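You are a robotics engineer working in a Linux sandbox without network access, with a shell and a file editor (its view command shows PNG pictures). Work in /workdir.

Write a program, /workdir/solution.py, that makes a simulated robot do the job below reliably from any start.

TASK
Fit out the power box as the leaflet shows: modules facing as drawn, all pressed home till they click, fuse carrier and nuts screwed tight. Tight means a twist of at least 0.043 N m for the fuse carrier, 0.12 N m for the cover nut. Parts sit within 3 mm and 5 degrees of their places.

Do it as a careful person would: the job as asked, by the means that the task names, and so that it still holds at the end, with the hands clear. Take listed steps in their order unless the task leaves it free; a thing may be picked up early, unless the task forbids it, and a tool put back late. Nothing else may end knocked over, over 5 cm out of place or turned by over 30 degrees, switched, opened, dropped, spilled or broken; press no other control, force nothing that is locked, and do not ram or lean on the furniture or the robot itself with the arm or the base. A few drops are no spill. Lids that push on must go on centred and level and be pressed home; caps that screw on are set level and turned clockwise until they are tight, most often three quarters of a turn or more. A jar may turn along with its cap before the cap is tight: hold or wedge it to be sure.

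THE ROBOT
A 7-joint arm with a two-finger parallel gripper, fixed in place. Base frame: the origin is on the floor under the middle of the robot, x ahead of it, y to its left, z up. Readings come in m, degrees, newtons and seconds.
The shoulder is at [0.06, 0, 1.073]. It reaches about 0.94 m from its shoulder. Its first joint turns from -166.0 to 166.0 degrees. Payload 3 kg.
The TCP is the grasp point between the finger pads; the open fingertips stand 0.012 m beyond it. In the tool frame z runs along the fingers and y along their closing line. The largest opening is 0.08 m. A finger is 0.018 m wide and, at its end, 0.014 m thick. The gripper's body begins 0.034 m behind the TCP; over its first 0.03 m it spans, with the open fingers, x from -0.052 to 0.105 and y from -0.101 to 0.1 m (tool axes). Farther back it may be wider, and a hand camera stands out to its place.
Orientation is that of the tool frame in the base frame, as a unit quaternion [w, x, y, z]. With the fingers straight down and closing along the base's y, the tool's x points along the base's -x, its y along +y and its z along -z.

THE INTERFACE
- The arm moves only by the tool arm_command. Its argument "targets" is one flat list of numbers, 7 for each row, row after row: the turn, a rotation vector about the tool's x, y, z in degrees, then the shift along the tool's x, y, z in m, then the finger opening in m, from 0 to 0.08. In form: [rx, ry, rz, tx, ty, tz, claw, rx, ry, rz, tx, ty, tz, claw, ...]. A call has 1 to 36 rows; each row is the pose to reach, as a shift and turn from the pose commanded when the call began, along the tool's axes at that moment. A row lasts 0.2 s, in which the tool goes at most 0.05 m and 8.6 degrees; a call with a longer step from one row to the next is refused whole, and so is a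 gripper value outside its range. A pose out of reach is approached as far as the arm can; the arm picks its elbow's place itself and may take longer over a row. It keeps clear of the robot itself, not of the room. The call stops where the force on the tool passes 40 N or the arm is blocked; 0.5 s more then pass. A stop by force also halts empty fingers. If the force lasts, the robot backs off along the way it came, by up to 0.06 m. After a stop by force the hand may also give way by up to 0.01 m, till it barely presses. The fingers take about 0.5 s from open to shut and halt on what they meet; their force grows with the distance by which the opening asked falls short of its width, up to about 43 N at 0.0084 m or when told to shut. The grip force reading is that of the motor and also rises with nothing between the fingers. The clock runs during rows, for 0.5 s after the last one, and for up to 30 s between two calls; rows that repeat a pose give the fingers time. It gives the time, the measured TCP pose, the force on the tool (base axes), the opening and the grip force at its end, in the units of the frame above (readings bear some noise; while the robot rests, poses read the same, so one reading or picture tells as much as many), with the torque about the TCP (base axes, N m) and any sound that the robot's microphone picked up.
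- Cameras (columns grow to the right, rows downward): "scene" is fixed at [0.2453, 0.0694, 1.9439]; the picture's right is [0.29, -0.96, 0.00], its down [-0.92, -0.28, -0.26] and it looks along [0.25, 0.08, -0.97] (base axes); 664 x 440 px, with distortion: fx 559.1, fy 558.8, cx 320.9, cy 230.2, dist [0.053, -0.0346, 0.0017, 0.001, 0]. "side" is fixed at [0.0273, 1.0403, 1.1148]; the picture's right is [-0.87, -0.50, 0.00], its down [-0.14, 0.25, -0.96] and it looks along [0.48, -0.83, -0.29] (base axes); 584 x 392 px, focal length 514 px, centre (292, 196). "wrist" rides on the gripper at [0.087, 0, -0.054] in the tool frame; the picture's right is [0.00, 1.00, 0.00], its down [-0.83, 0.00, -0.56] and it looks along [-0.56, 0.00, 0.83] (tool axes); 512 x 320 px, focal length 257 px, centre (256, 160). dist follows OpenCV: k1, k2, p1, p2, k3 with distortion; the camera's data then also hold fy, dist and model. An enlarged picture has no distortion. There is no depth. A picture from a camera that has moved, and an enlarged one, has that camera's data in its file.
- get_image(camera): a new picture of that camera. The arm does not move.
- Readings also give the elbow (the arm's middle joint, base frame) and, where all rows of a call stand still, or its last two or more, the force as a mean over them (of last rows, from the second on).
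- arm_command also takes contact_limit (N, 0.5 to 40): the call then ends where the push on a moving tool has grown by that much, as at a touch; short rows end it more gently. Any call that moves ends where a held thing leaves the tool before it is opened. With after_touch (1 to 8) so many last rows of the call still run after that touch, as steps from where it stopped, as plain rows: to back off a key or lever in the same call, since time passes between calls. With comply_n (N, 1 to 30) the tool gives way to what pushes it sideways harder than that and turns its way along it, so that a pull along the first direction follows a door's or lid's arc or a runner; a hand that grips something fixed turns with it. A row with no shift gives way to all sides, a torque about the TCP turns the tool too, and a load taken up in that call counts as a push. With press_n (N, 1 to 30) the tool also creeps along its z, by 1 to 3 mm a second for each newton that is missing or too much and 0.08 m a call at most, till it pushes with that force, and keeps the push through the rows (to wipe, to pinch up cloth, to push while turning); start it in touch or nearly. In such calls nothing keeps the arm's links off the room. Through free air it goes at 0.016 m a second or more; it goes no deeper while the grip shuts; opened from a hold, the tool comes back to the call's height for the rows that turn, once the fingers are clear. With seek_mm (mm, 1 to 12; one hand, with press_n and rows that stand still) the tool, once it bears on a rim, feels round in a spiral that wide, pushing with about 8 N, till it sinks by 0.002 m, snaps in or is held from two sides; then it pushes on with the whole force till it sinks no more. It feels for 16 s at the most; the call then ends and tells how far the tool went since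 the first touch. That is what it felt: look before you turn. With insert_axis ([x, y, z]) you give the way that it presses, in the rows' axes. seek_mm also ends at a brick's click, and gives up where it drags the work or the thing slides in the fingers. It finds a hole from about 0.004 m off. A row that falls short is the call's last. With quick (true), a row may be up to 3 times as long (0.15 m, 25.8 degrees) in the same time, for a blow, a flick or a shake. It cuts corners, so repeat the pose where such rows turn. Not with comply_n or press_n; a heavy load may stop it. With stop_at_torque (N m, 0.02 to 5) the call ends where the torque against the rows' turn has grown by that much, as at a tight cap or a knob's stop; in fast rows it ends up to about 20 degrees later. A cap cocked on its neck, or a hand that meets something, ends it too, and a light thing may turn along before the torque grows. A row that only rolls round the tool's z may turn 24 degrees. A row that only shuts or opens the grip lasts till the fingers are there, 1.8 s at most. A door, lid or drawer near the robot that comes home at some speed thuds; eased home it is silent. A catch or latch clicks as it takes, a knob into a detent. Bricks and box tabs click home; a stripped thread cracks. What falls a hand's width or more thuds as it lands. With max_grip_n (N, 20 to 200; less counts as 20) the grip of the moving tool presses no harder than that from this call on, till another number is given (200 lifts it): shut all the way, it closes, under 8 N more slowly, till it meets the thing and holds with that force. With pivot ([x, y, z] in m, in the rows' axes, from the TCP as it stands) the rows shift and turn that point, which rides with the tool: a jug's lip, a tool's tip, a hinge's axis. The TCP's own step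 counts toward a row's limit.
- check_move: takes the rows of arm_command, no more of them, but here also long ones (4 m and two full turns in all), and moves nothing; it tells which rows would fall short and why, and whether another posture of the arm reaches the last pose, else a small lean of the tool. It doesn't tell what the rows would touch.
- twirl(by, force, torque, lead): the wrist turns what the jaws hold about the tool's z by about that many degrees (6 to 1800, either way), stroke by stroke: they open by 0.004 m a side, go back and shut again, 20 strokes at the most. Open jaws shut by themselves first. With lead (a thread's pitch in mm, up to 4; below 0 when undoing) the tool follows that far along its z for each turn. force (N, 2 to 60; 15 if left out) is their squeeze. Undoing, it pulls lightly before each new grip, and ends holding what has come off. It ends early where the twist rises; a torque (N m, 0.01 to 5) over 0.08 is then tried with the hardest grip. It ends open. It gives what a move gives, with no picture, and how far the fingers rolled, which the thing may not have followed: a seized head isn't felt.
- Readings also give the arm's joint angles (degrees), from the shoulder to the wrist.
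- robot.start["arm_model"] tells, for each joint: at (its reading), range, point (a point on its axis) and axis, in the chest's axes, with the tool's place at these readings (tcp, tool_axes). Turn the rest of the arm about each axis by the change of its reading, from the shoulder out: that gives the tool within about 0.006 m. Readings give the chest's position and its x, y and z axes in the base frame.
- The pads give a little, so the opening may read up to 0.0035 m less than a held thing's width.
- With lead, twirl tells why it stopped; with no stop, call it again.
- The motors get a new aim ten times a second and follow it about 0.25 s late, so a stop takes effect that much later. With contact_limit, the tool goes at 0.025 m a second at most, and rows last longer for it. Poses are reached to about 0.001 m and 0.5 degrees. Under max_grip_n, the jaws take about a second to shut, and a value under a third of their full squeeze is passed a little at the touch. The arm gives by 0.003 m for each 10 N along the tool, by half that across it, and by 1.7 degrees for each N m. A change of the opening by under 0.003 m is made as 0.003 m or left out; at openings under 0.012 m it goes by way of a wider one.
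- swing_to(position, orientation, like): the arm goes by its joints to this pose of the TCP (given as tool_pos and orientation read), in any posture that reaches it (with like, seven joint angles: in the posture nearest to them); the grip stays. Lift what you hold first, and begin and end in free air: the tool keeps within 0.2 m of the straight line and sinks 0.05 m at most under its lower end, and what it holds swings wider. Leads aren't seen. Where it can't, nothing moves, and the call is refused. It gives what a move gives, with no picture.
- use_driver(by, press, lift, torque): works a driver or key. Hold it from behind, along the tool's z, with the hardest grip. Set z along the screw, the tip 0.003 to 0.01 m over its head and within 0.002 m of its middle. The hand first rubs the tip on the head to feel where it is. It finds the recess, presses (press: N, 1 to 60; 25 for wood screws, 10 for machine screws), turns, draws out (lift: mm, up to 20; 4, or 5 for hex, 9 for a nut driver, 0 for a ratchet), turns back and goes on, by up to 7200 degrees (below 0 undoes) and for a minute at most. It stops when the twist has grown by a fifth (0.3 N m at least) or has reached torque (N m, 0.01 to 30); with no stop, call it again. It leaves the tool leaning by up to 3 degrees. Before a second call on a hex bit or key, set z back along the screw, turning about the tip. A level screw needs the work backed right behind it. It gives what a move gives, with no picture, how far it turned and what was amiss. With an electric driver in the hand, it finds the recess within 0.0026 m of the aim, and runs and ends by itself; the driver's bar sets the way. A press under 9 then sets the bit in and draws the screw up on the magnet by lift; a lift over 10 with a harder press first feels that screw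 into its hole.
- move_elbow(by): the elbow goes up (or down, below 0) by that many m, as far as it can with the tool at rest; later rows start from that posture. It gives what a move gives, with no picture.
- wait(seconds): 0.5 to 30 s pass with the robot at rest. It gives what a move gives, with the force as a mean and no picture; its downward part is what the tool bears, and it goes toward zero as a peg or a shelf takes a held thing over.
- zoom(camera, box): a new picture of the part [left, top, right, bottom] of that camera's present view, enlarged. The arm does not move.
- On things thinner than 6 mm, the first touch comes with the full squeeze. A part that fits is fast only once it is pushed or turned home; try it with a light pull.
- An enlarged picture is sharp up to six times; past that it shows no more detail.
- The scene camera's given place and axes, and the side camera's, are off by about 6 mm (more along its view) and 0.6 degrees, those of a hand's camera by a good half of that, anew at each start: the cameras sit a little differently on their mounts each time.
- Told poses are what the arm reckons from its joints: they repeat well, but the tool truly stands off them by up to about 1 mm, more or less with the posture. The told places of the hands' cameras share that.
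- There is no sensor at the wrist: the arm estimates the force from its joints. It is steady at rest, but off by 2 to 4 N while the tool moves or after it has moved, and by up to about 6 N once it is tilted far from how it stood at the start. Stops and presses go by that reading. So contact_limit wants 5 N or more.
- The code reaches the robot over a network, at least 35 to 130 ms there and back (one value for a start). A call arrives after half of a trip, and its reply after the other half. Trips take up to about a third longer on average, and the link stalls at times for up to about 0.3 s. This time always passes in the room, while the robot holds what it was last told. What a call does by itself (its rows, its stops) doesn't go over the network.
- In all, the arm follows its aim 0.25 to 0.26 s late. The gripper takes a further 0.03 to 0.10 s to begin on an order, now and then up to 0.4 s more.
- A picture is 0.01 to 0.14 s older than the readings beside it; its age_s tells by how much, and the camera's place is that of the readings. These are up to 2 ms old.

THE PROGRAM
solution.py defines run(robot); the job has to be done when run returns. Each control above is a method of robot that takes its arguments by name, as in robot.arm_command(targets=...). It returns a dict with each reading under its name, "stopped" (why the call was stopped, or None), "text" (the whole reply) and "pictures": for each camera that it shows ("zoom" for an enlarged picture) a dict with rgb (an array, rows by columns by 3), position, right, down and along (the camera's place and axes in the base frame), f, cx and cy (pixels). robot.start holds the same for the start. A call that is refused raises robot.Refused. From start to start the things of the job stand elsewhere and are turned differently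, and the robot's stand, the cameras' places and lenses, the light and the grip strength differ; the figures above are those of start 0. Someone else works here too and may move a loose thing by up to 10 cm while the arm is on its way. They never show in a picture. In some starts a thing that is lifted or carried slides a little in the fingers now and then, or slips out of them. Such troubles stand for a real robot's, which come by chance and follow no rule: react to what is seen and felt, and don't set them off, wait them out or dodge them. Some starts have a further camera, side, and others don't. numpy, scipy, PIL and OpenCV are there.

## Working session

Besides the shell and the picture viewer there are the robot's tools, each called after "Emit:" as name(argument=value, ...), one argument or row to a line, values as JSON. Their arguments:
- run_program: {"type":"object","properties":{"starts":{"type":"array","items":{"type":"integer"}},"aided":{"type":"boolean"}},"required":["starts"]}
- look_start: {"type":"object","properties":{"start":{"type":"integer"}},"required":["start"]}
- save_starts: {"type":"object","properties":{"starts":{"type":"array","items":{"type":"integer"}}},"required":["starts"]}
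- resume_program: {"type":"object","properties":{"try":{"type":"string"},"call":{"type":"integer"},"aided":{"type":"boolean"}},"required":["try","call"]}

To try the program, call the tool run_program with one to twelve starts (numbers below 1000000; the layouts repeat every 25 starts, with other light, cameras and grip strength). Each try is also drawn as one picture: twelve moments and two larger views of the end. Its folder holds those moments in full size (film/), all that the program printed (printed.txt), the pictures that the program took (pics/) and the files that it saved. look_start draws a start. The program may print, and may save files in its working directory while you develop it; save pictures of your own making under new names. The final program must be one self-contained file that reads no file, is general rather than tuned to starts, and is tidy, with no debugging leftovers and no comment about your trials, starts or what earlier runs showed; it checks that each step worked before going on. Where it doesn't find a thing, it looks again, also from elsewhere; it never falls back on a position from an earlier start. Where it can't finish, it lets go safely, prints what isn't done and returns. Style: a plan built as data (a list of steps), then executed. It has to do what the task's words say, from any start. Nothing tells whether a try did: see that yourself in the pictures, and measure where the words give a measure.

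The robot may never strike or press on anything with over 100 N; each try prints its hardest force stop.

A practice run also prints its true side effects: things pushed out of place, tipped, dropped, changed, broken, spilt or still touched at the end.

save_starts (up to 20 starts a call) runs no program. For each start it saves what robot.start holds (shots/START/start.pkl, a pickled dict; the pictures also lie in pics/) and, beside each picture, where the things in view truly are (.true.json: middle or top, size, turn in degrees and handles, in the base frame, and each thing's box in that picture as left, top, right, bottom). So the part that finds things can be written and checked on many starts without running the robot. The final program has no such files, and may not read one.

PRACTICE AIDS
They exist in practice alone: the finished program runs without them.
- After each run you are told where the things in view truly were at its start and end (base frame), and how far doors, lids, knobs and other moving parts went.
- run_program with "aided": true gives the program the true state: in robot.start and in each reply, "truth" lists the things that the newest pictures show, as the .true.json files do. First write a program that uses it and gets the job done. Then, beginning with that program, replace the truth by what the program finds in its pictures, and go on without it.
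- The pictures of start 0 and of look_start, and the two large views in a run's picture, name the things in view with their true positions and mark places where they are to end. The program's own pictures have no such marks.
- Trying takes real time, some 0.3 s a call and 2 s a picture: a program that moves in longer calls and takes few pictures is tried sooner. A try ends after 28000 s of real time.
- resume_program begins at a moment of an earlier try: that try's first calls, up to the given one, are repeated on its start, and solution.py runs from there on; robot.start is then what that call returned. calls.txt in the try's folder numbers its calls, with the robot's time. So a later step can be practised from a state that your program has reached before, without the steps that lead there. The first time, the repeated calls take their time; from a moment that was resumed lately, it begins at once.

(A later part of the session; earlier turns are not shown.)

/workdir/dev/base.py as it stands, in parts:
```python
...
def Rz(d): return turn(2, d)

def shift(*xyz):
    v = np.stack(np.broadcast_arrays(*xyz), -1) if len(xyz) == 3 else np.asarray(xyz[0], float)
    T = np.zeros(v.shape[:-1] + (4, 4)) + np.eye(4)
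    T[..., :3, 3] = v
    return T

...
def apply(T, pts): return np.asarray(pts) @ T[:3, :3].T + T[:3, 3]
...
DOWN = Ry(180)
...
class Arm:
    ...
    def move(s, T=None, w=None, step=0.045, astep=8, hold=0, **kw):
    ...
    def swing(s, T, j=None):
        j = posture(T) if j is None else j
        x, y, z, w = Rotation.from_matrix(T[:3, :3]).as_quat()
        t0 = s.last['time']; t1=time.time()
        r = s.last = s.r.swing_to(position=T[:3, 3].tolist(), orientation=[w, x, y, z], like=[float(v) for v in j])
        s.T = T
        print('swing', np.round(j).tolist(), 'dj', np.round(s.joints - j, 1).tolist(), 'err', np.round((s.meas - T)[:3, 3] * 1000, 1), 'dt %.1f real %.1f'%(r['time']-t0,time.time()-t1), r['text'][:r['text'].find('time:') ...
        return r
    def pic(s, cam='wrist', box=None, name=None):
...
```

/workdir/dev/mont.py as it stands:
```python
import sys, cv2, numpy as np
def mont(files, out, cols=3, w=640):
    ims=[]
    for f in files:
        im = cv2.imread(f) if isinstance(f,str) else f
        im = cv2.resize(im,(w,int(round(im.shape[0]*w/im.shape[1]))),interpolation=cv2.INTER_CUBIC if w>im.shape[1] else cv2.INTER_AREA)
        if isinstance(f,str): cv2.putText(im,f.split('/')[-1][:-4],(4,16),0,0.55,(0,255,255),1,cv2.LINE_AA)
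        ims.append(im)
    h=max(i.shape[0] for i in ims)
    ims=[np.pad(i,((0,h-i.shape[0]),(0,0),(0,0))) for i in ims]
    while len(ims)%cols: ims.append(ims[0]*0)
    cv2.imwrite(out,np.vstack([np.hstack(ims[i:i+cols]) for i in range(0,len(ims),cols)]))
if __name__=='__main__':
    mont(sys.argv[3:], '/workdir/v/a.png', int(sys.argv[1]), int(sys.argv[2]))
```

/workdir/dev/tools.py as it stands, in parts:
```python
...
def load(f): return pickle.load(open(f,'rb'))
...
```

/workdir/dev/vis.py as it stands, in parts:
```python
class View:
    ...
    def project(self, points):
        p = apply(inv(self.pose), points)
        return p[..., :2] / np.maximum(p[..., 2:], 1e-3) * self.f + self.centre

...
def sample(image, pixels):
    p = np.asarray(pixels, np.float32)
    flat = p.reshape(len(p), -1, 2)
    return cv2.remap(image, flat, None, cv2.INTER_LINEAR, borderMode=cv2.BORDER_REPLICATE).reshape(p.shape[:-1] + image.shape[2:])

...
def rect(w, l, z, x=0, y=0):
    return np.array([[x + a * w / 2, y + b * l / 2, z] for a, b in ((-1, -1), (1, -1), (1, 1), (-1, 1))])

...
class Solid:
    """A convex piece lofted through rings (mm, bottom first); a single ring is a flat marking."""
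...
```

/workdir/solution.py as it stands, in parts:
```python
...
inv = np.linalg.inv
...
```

View /workdir/v/a.png

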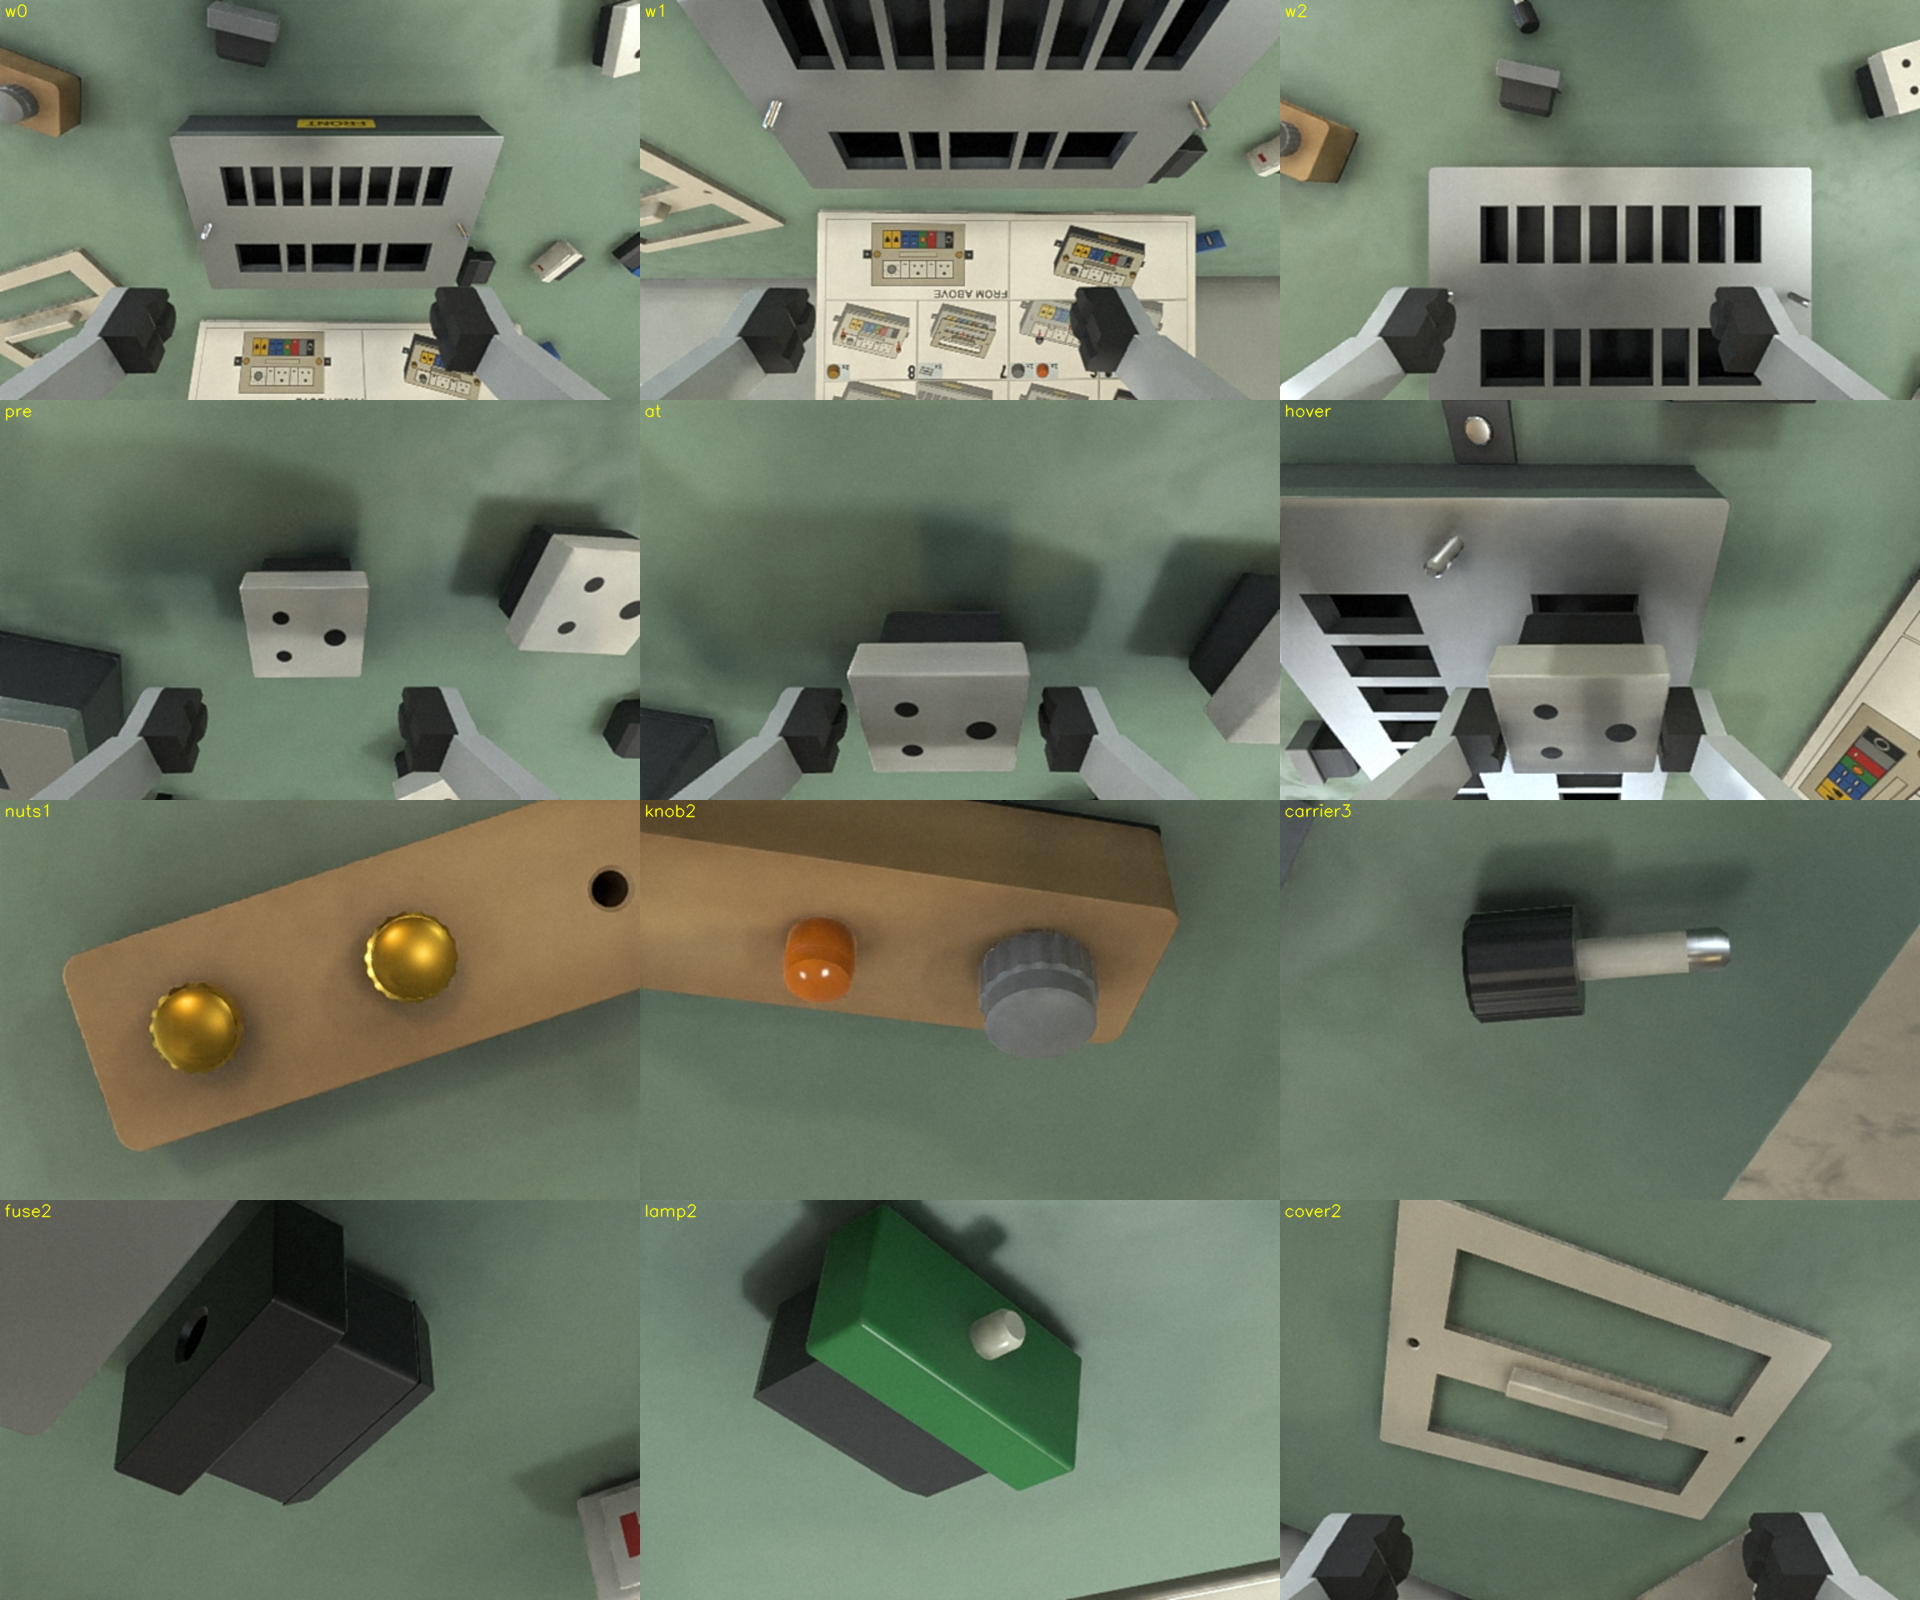

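```bash
cd /workdir; python3 dev/mont.py 3 640 runs/004_start0/s0.png runs/004_start0/s2.png runs/004_start0/s3.png runs/004_start0/s4.png runs/004_start0/s5.png runs/007_start0/tilt58.png
```

```text
(no output)
```

View /workdir/v/a.png

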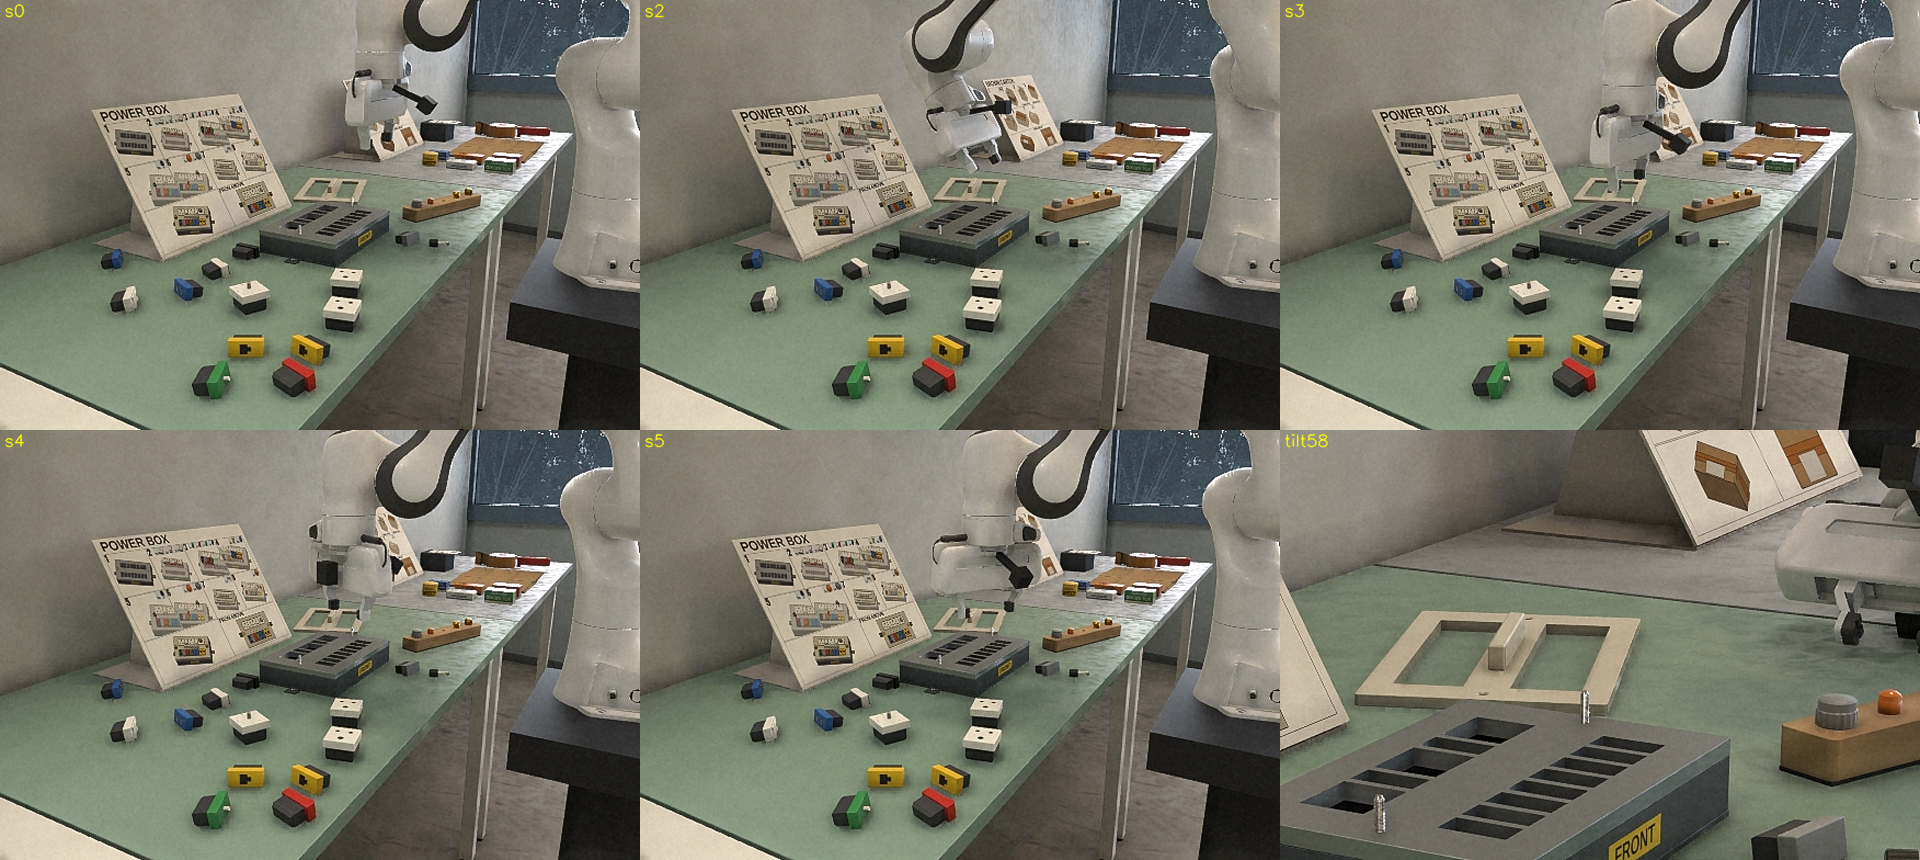

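```bash
cd /workdir; cat dev/base.py > solution.py; cat >> solution.py <<'EOF'
def run(robot):
    a = Arm(robot)
    cam=robot.start['pictures']['side']; c=np.array(cam['position'])
    P=np.array([.42,.10,1.06]); d=P-c; az=np.degrees(np.arctan2(d[1],d[0]))
    R=np.c_[cam['right'],cam['down'],cam['along']]
    for k,(yaw,w) in enumerate([(az+90,.08),(az+180,.08),(az,.03),(az+270,.03)]):
        T=shift(P)@Rz(yaw)@DOWN
        a.swing(T); a.move(T,w=w,hold=2)
        for n,(dz,hw) in enumerate([(.13,135),(.04,66)]):
            q=(P+[0,0,dz]-c)@R; u=q[:2]/q[2]*cam['f']+[cam['cx'],cam['cy']]
            a.pic('side',[u[0]-hw,max(0,u[1]-hw*.67),u[0]+hw,u[1]+hw*.67],f'hand{k}_{n}')
EOF
```

```text
(no output)
```

Emit:
run_program(
  starts=[0],
)

```text
start 0: the program ran to its end; ended at 23 s after 16 calls; force stops 0; side effects: none; picture: runs/009_start0/film.png
truly, at the start (base frame, m): cover plate middle [0.726, -0.257, 0.753], turned -70.0 degrees; socket module middle [0.352, 0.405, 0.756], turned 13.0 degrees; switch module middle [0.624, 0.351, 0.75], turned 65.0 degrees; socket module middle [0.396, 0.306, 0.756], turned 17.0 degrees; switch module middle [0.664, 0.512, 0.75], turned 39.0 degrees; dimmer module middle [0.498, 0.424, 0.76], turned -27.0 degrees; fuse module middle [0.631, 0.26, 0.751], turned 90.0 degrees; blank module middle [0.401, 0.034, 0.75], turned -12.0 degrees; main switch module middle [0.333, 0.564, 0.75], turned 72.0 degrees; lamp module middle [0.411, 0.612, 0.751], turned 23.0 degrees; charger module middle [0.609, 0.433, 0.75], turned -114.0 degrees; charger module middle [0.814, 0.406, 0.75], turned 42.0 degrees; data module middle [0.426, 0.528, 0.75], turned -60.0 degrees; data module middle [0.349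, 0.494, 0.75], turned -104.0 degrees; dimmer knob middle [0.441, -0.129, 0.776], turned 157.0 degrees; lamp lens middle [0.423, -0.171, 0.774], turned 157.0 degrees
truly, at the end (base frame, m): cover plate middle [0.726, -0.257, 0.753], turned -70.0 degrees; socket module middle [0.352, 0.405, 0.756], turned 13.0 degrees; switch module middle [0.624, 0.351, 0.75], turned 65.0 degrees; socket module middle [0.396, 0.306, 0.756], turned 17.0 degrees; switch module middle [0.664, 0.512, 0.75], turned 39.0 degrees; dimmer module middle [0.498, 0.424, 0.76], turned -27.0 degrees; fuse module middle [0.631, 0.26, 0.751], turned 90.0 degrees; blank module middle [0.401, 0.034, 0.75], turned -12.0 degrees; main switch module middle [0.333, 0.564, 0.75], turned 72.0 degrees; lamp module middle [0.411, 0.612, 0.751], turned 23.0 degrees; charger module middle [0.609, 0.433, 0.75], turned -114.0 degrees; charger module middle [0.814, 0.406, 0.75], turned 42.0 degrees; data module middle [0.426, 0.528, 0.75], turned -60.0 degrees; data module middle [0.349, 0.494, 0.75], turned -104.0 degrees; dimmer knob middle [0.441, -0.129, 0.776], turned 157.0 degrees; lamp lens middle [0.423, -0.171, 0.774], turned 157.0 degrees
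swing [16.0, -30.0, -0.0, 150.0, -0.0, 60.0, -7.0] dj [-0.1, 0.2, 0.2, -0.2, 0.1, 0.2, 0.1] err [ 0.1  0.3 -0.2] dt 2.6 real 1.7 
swing [16.0, -30.0, -0.0, 150.0, -0.0, 60.0, -97.0] dj [0.6, 0.0, -0.5, 0.0, -0.3, 0.1, 0.3] err [-0.3 -0.2 -0.5] dt 3.2 real 1.8 
swing [-3.0, -32.0, 18.0, 150.0, 11.0, 61.0, 74.0] dj [-0.8, -0.3, 0.8, 0.1, 0.5, -0.1, -0.4] err [-0.1 -0.2  0.1] dt 5.1 real 3.1 
swing [47.0, -35.0, -29.0, 150.0, -18.0, 63.0, -172.0] dj [0.6, -0.2, -0.5, 0.0, -0.4, -0.0, 0.4] err [0.3 0.1 0. ] dt 6.8 real 4.3
```

```bash
cd /workdir; cat > dev/h1.py <<'EOF'
for f in ('base','vis','tools'): exec(open(f'/workdir/dev/{f}.py').read())
ims=[]
for n in (0,1):
  for k in (0,1,2):
    p=load(f'runs/009_start0/hand{k}_{n}.pkl'); v=View(p); T=p['tool']
    im=cv2.resize(v.rgb[:,:,::-1],None,fx=1.2,fy=1.2)
    ax=1 if k==0 else 0
    ax=0 if k==0 else 1
    for z in np.arange(-300,21,20):
        for u in np.arange(-120,121,20):
            q=np.zeros(3); q[ax]=u/1e3; q[2]=z/1e3
            px=v.project(apply(T,q[None]))[0]*1.2
            cv2.circle(im,tuple(int(round(x)) for x in px),2 if (u%100==0 or z%100==0) else 1,(0,0,255) if (u%100==0 or z%100==0) else (0,255,255),-1)
    ims.append(im)
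mont(ims,'v/a.png',3,700)
EOF
python3 dev/h1.py
```

```text
(no output)
```

View /workdir/v/a.png

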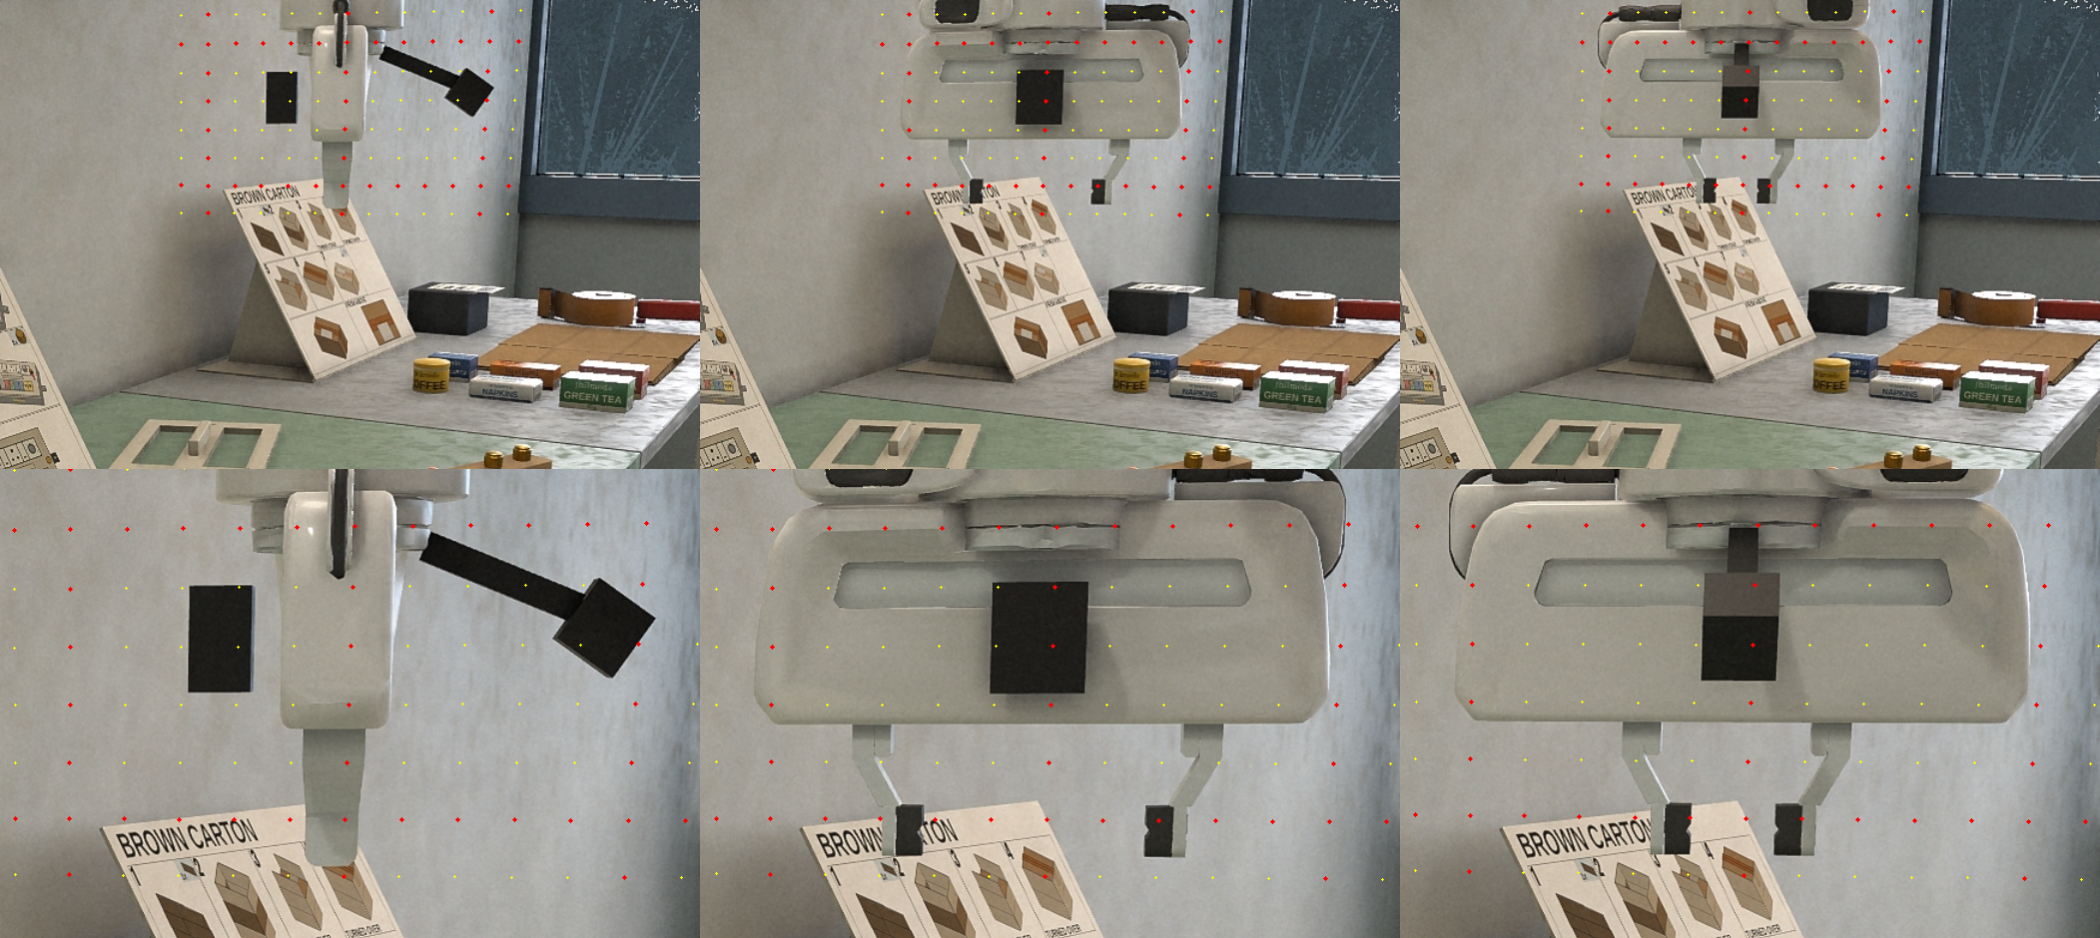

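```bash
mkdir -p /workdir/parts; cd /workdir; cat > parts/a_geometry.py <<'EOF'
"""Fits out the power box: finds the parts with the wrist camera, stands them up and mounts them in the leaflet's order.

Poses are 4 x 4 matrices in the base frame. Lengths are in m, those of shapes in mm, angles in degrees.
"""
from dataclasses import dataclass, field

import cv2
import numpy as np
from numpy.linalg import inv, norm
from scipy.optimize import least_squares
from scipy.spatial.transform import Rotation


class Trouble(Exception):
    """A try at a step went wrong; the step may be tried again."""


# ---------------------------------------------------------------- geometry

def turn(axis, degrees):
    angle = np.radians(np.asarray(degrees, float))
    i, j = (axis + 1) % 3, (axis + 2) % 3
    pose = np.zeros(angle.shape + (4, 4)) + np.eye(4)
    pose[..., i, i] = pose[..., j, j] = np.cos(angle)
    pose[..., j, i], pose[..., i, j] = np.sin(angle), -np.sin(angle)
    return pose


def Rx(degrees):
    return turn(0, degrees)


def Ry(degrees):
    return turn(1, degrees)


def Rz(degrees):
    return turn(2, degrees)


def shift(*xyz):
    vector = np.stack(np.broadcast_arrays(*xyz), -1) if len(xyz) == 3 else np.asarray(xyz[0], float)
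    pose = np.zeros(vector.shape[:-1] + (4, 4)) + np.eye(4)
    pose[..., :3, 3] = vector
    return pose


def up(height):
    return shift(0, 0, height)


def apply(pose, points):
    return np.asarray(points) @ pose[:3, :3].T + pose[:3, 3]


def unit(vectors):
    return vectors / (norm(vectors, axis=-1, keepdims=True) + 1e-12)


def motion(six):
    """The pose for a shift and a rotation vector (radians)."""
    pose = shift(six[:3])
    pose[:3, :3] = Rotation.from_rotvec(six[3:]).as_matrix()
    return pose


def change(start, end):
    """The shift and rotation vector that lead from one pose to another, in the axes of the first."""
    step = inv(start) @ end
    return np.r_[step[:3, 3], Rotation.from_matrix(step[:3, :3]).as_rotvec()]


def heading(vector):
    return np.degrees(np.arctan2(vector[..., 1], vector[..., 0]))


def block(low, high):
    """A box between two corners (mm), as a matrix that maps the cube from -1 to 1 onto it."""
    low, high = np.array(low) / 1000, np.array(high) / 1000
    return shift((low + high) / 2) @ np.diag([*abs(high - low) / 2, 1])


def gaps(first, second):
    """How far each of some blocks is at least from each of some others (below 0 where they overlap)."""
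    a, b = np.broadcast_arrays(first[:, None], second[None])
    edges = np.concatenate([a[..., :3, :3], b[..., :3, :3]], -1).swapaxes(-1, -2)
    faces = unit(edges)
    crossed = np.cross(faces[..., :3, None, :], faces[..., None, 3:, :]).reshape(*a.shape[:2], 9, 3)
    axes = np.concatenate([faces, unit(crossed + 1e-9)], -2)
    apart = abs(axes @ (a - b)[..., :3, 3:])[..., 0]
    return (apart - abs(axes @ edges.swapaxes(-1, -2)).sum(-1)).max(-1)


DOWN = Ry(180)

EOF
cat > parts/b_arm.py <<'EOF'

# ---------------------------------------------------------------- the arm

SHOULDER = np.array([0.06, 0.0, 1.073])
LINKS = [shift(a, 0, 0) @ Rx(twist) @ shift(0, 0, d) for a, d, twist in
         [(0, 0, 0), (0, 0, -90), (0, .316, 90), (.0825, 0, 90), (-.0825, .384, -90), (0, 0, 90), (.088, 0, 90)]]
FLANGE = shift(0, 0, .207) @ Rz(135)
SIGN, ZERO = np.array([1, 1, 1, -1, 1, -1, 1]), np.array([0, 0, 0, 0, 0, 180, 45])
LIMITS = np.array([[-164, 164], [-99, 99], [-164, 164], [6, 174], [-164, 164], [-33, 179], [-209, 119]])
CAMERA = shift(.087, 0, -.054) @ Ry(-34.2) @ Rz(90)


def link_frames(joints):
    """The poses of the seven links and of the tool."""
    frames, pose = [], shift(SHOULDER)
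    for link, spin in zip(LINKS, Rz(joints * SIGN + ZERO)):
        pose = pose @ link @ spin
        frames.append(pose)
    return np.array(frames + [pose @ FLANGE])


def postures(pose):
    """Joint angles that give this tool pose, one set for each usable angle of the last joint."""
    q7 = np.arange(-160, 161, 1.5)
    wrist = pose @ inv(FLANGE) @ Rz(-q7) @ inv(LINKS[6])
    reach = np.einsum("nij,ni->nj", wrist[:, :3, :3], wrist[:, :3, 3] - SHOULDER)
    upper, fore = np.hypot(.316, .0825), np.hypot(.384, .0825)
    bend = ((reach ** 2).sum(1) - upper ** 2 - fore ** 2) / (2 * upper * fore)
    q4 = -np.arctan2(.0825, .316) - np.arctan2(.0825, .384) - np.arccos(np.clip(bend, -1, 1))
    across = .0825 * np.cos(q4) + .316 * np.sin(q4) - .0825
    along = .316 * np.cos(q4) - .0825 * np.sin(q4) + .384
    i = np.tile(np.flatnonzero((abs(bend) < 1) & (abs(reach[:, 2]) < abs(across))), 2)
    q5 = np.arcsin(reach[i, 2] / across[i])
    q5[len(i) // 2:] = np.pi - q5[len(i) // 2:]
    q6 = np.arctan2(along[i], across[i] * np.cos(q5)) - np.arctan2(reach[i, 1], reach[i, 0])
    q4, q5, q6 = np.degrees([q4[i], q5, q6])
    arm = wrist[i] @ Rz(-q6) @ Rx(-90) @ Rz(-q5) @ Rx(90) @ Rz(-q4) @ Rx(-90)
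    q1, q2, q3 = heading(arm[:, :, 2]), np.degrees(np.arccos(np.clip(arm[:, 2, 2], -1, 1))), heading(arm[:, 2, :2] * [-1, 1])
    angles = np.vstack([np.c_[q1, q2, q3, q4, q5, q6, q7[i]], np.c_[q1 + 180, -q2, q3 + 180, q4, q5, q6, q7[i]]])
    middle = LIMITS.mean(1)
    joints = ((angles - ZERO) * SIGN - middle + 180) % 360 - 180 + middle
    return joints[((joints > LIMITS[:, 0] + 4) & (joints < LIMITS[:, 1] - 4)).all(1)]


def strain(joints):
    """How awkward a posture is: joints near their limits, the elbow or the wrist turned aside."""
    share = (joints - LIMITS.mean(1)) / (np.ptp(LIMITS, axis=1) / 2)
    return (share ** 8).sum(-1) + 2 * share[..., 2] ** 2 + share[..., 4] ** 2


def posture(pose, like=None):
    """The easiest posture for a tool pose, or the one nearest to another; None if it is out of reach."""
    options = postures(pose)
    if len(options):
        return options[np.argmin(strain(options) if like is None else norm(options - like, axis=1))]

EOF
cat > dev/collect.py <<'EOF'
import pickle, time
def read_pose(r):
    w, x, y, z = r['orientation']
    T = shift(r['tool_pos']); T[:3, :3] = Rotation.from_quat([x, y, z, w]).as_matrix(); return T
def boxtop():
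    S=[Solid('top',rect(243.3,163.2,0))]
    for i in range(8): S.append(Solid('slot',rect(17.2,36.2,0,(i-3.5)*23,-39)))
    for x,w in ((-3,40.2),(-1.5,17.2),(0,40.2),(1.5,17.2),(3,40.2)): S.append(Solid('slot',rect(w,36.2,0,x*23,39)))
    return S
BOX=boxtop()
def find_box(view, around):
    cell=.003
    t=np.full((55,82),1,np.float32); big=np.full((550,820),1,np.float32)
    for s in BOX[1:]: cv2.fillConvexPoly(big,np.round(s.points[:,:2]/cell*10+[409.5,274.5]).astype(np.int32),0)
    t=cv2.resize(big,(82,55),interpolation=cv2.INTER_AREA)
    g=np.mgrid[-130:131,-170:171][::-1].transpose(1,2,0)*cell
    grey=view.image.mean(2); best=(-1,None)
    for yaw in np.arange(-70,71,3.5):
        F=around@Rz(yaw)
        px=view.project(apply(F,np.dstack([g,g[...,0]*0])))
        m=cv2.matchTemplate(sample(grey,px),t,cv2.TM_CCOEFF_NORMED)
        _,s,_,(u,v)=cv2.minMaxLoc(m)
        if s>best[0]: best=s,F@shift((u+40.5-170)*cell,(v+27-130)*cell,0)
    return best
def run(robot):
    st={'r':robot.start}; log={}
    def swing(T):
        j=posture(T)
        if j is None: print('unreachable'); return False
        x,y,z,w=Rotation.from_matrix(T[:3,:3]).as_quat()
        try: st['r']=robot.swing_to(position=T[:3,3].tolist(),orientation=[w,x,y,z],like=j.tolist())
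        except robot.Refused as e: print('refused',e,j); return False
        st['r']=robot.wait(seconds=.5); return True
    def pic(name,box=None):
        r=robot.get_image(camera='wrist') if box is None else robot.zoom(camera='wrist',box=[float(b) for b in box])
        p=dict(r['pictures']['wrist' if box is None else 'zoom']); p['tool']=read_pose(st['r']); p['truth']=r.get('truth'); log[name]=p; return p
    az=heading(np.array(robot.start['tool_pos'])-SHOULDER)
    best=(0,None)
    for d in (0,-35,35):
        F=shift(.06,0,0)@Rz(np.clip(az,-55,55)+d)
        swing(F@shift(.38,0,1.2)@DOWN@Ry(5))
        v=View(pic(f'find{d}'))
        s,B=find_box(v,F@shift(.55,0,.785)@Rz(-90)); print('find',d,round(s,2),B[:3,3].round(3),heading(B[:,0]).round(1))
        if s>best[0]: best=s,B
        if s>.6: break
    B=best[1]; log['B']=B; face=heading(B[:,1])
    def aim(pt,yaw,pitch,d,row=160): return shift(pt)@Rz(yaw)@DOWN@Ry(pitch)@CAMERA@Rx(np.degrees(np.arctan((160-row)/257))*-1)@shift(0,0,-d)@inv(CAMERA@np.eye(4))
    baz=heading(B[:3,3]-SHOULDER)
    for k,(yaw,pitch) in enumerate([(0,0),(0,40),(90,5),(-65,25)]):
        T=shift(B[:3,3])@Rz(baz+yaw)@DOWN@Ry(pitch); ray=unit(np.array([0,(115-160)/257,1]))
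        T=T@shift(-apply(CAMERA,ray*.34))
        if swing(T): pic(f'cal{k}',[96,15,416,215])
    for k,x in enumerate((.3,0,-.3)):
        c=apply(B,[x,-.14,0])-SHOULDER; r=norm(c[:2]); c=SHOULDER+c*np.clip(r,.28,.55)/r; c[2]=1.33
        tgt=apply(B,[x,0.03,-.045]); d=tgt-c; lean=np.degrees(np.arctan2(d@B[:3,1],-d[2]))
        T=shift(c)@Rz(face)@DOWN@Ry(34.2-8-lean)@shift(-CAMERA[:3,3])
        if swing(T):
            pic(f'wide{k}')
            for i,u in enumerate((66,246)):
                for j,vv in enumerate((0,110)): pic(f'tile{k}{i}{j}',[u,vv,u+200,vv+125])
    T=shift(apply(B,[0,-.06,.27]))@Rz(face)@DOWN@Ry(-25)
    if swing(T):
        pic('leafwide'); pic('leaf',[128,40,384,200])
    pickle.dump(log,open('log.pkl','wb'))
EOF
cat parts/a_geometry.py parts/b_arm.py dev/vis.py dev/collect.py > solution.py
python3 - <<'EOF'
exec(open('/workdir/solution.py').read())
import pickle
p=pickle.load(open('runs/007_start0/hover.pkl','rb')); v=View(p); print((inv(p['tool'])@v.told).round(4)); print(CAMERA.round(4))
print(link_frames(p['joints'])[-1].round(4)-p['tool'].round(4)); print(posture(p['tool'],p['joints'])-p['joints'])
for s in range(0,25):
    st=pickle.load(open(f'shots/{s}/start.pkl','rb')); v=View(st['pictures']['wrist'])
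    az=heading(np.array(st['tool_pos'])-SHOULDER); t=time.time()
    sc,B=find_box(View(st['pictures']['scene']),shift(.06,0,0)@Rz(az)@shift(.5,0,.785)@Rz(-90)); print(s,round(az),round(sc,2),B[:3,3].round(3),heading(B[:,1]).round(),round(time.time()-t,2),st['orientation'])
EOF
```

```text
[[ 5.000e-04 -8.264e-01 -5.631e-01  8.620e-02]
 [ 1.000e+00  1.300e-03 -1.100e-03  1.000e-04]
 [ 1.600e-03 -5.631e-01  8.264e-01 -5.370e-02]
 [ 0.000e+00  0.000e+00  0.000e+00  1.000e+00]]
[[ 0.     -0.8271 -0.5621  0.087 ]
 [ 1.      0.      0.      0.    ]
 [ 0.     -0.5621  0.8271 -0.054 ]
 [ 0.      0.      0.      1.    ]]
[[-0.0003  0.      0.      0.0002]
 [ 0.      0.0003  0.0011  0.0008]
 [ 0.0011  0.      0.      0.0003]
 [ 0.      0.      0.      0.    ]]
[-1.14837338 -0.31181005  1.06698153  0.15566413 -1.08787163 -0.30805
  0.7       ]
0 70 0.8 [0.545 0.103 0.785] 4.0 0.27 [0.0, 0.0, 1.0, 0.0]
1 -55 0.66 [ 0.155 -0.577  0.785] -48.0 0.25 [0.0, 0.0, 1.0, -0.001]
2 7 0.46 [ 0.634 -0.055  0.785] -0.0 0.3 [-0.001, 0.0, 1.0, 0.0]
3 -7 0.61 [0.599 0.045 0.785] -0.0 0.27 [-0.001, 0.0, 1.0, 0.0]
4 75 0.93 [0.358 0.418 0.785] 44.0 0.33 [0.0, -0.001, 1.0, -0.001]
5 -82 0.9 [ 0.523 -0.399  0.785] -44.0 0.26 [0.0, 0.0, 1.0, 0.0]
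6 21 0.92 [0.425 0.422 0.785] 46.0 0.33 [0.0, 0.0, 1.0, 0.0]
7 -38 0.4 [ 0.633 -0.034  0.785] -21.0 0.29 [0.0, 0.0, 1.0, 0.0]
8 63 0.64 [0.38  0.528 0.785] 45.0 0.32 [0.0, 0.001, 1.0, -0.001]
9 87 0.94 [0.47  0.472 0.785] 45.0 0.29 [0.0, 0.0, 1.0, 0.0]
10 69 0.92 [0.388 0.38  0.785] 45.0 0.37 [0.0, -0.001, 1.0, 0.0]
11 62 0.5 [0.486 0.058 0.785] 2.0 0.32 [0.0, 0.001, 1.0, 0.0]
12 58 0.61 [0.599 0.018 0.785] -5.0 0.36 [0.0, 0.0, 1.0, 0.0]
13 28 0.93 [0.457 0.459 0.785] 45.0 0.27 [0.0, 0.0, 1.0, 0.0]
14 55 0.91 [0.592 0.156 0.785] -1.0 0.35 [0.001, 0.002, 1.0, 0.0]
15 -22 0.92 [0.541 0.093 0.785] -1.0 0.34 [0.0, 0.0, 1.0, 0.0]
16 -9 0.89 [0.583 0.094 0.785] 1.0 0.41 [-0.001, 0.0, 1.0, 0.0]
17 77 0.93 [0.531 0.375 0.785] 46.0 0.28 [0.0, 0.0, 1.0, 0.0]
18 75 0.88 [0.535 0.385 0.785] 44.0 0.33 [0.0, 0.0, 1.0, 0.001]
19 -36 0.92 [0.488 0.011 0.785] -1.0 0.29 [0.0, 0.0, 1.0, 0.0]
20 17 0.95 [0.34  0.418 0.785] 45.0 0.44 [-0.001, 0.0, 1.0, 0.0]
21 24 0.89 [0.374 0.457 0.785] 45.0 0.28 [0.0, -0.001, 1.0, 0.0]
22 -59 0.62 [ 0.094 -0.671  0.785] -28.0 0.33 [0.0, 0.0, 1.0, 0.0]
23 68 0.48 [0.581 0.152 0.785] 5.0 0.28 [-0.003, 0.003, 1.0, 0.0]
24 51 0.91 [0.586 0.096 0.785] -1.0 0.34 [0.0, 0.0, 1.0, 0.0]
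```

```bash
cd /workdir; python3 - <<'EOF'
s=open('dev/collect.py').read()
s=s.replace("""    best=(0,None)
    for d in (0,-35,35):
        F=shift(.06,0,0)@Rz(np.clip(az,-55,55)+d)""","""    best=(0,None)
    sc,B=find_box(View(robot.start['pictures']['scene']),shift(.45,0,.785)@Rz(-90)); az=heading(B[:3,3]-SHOULDER)
    for d in (0,-35,35):
        F=shift(.06,0,0)@Rz(np.clip(az,-55,55)+d)""")
s=s.replace("g=np.mgrid[-130:131,-170:171]","g=np.mgrid[-130:131,-220:221]").replace("u+40.5-170","u+40.5-220")
open('dev/collect.py','w').write(s)
EOF
cat parts/a_geometry.py parts/b_arm.py dev/vis.py dev/collect.py > solution.py
```

```text
(no output)
```

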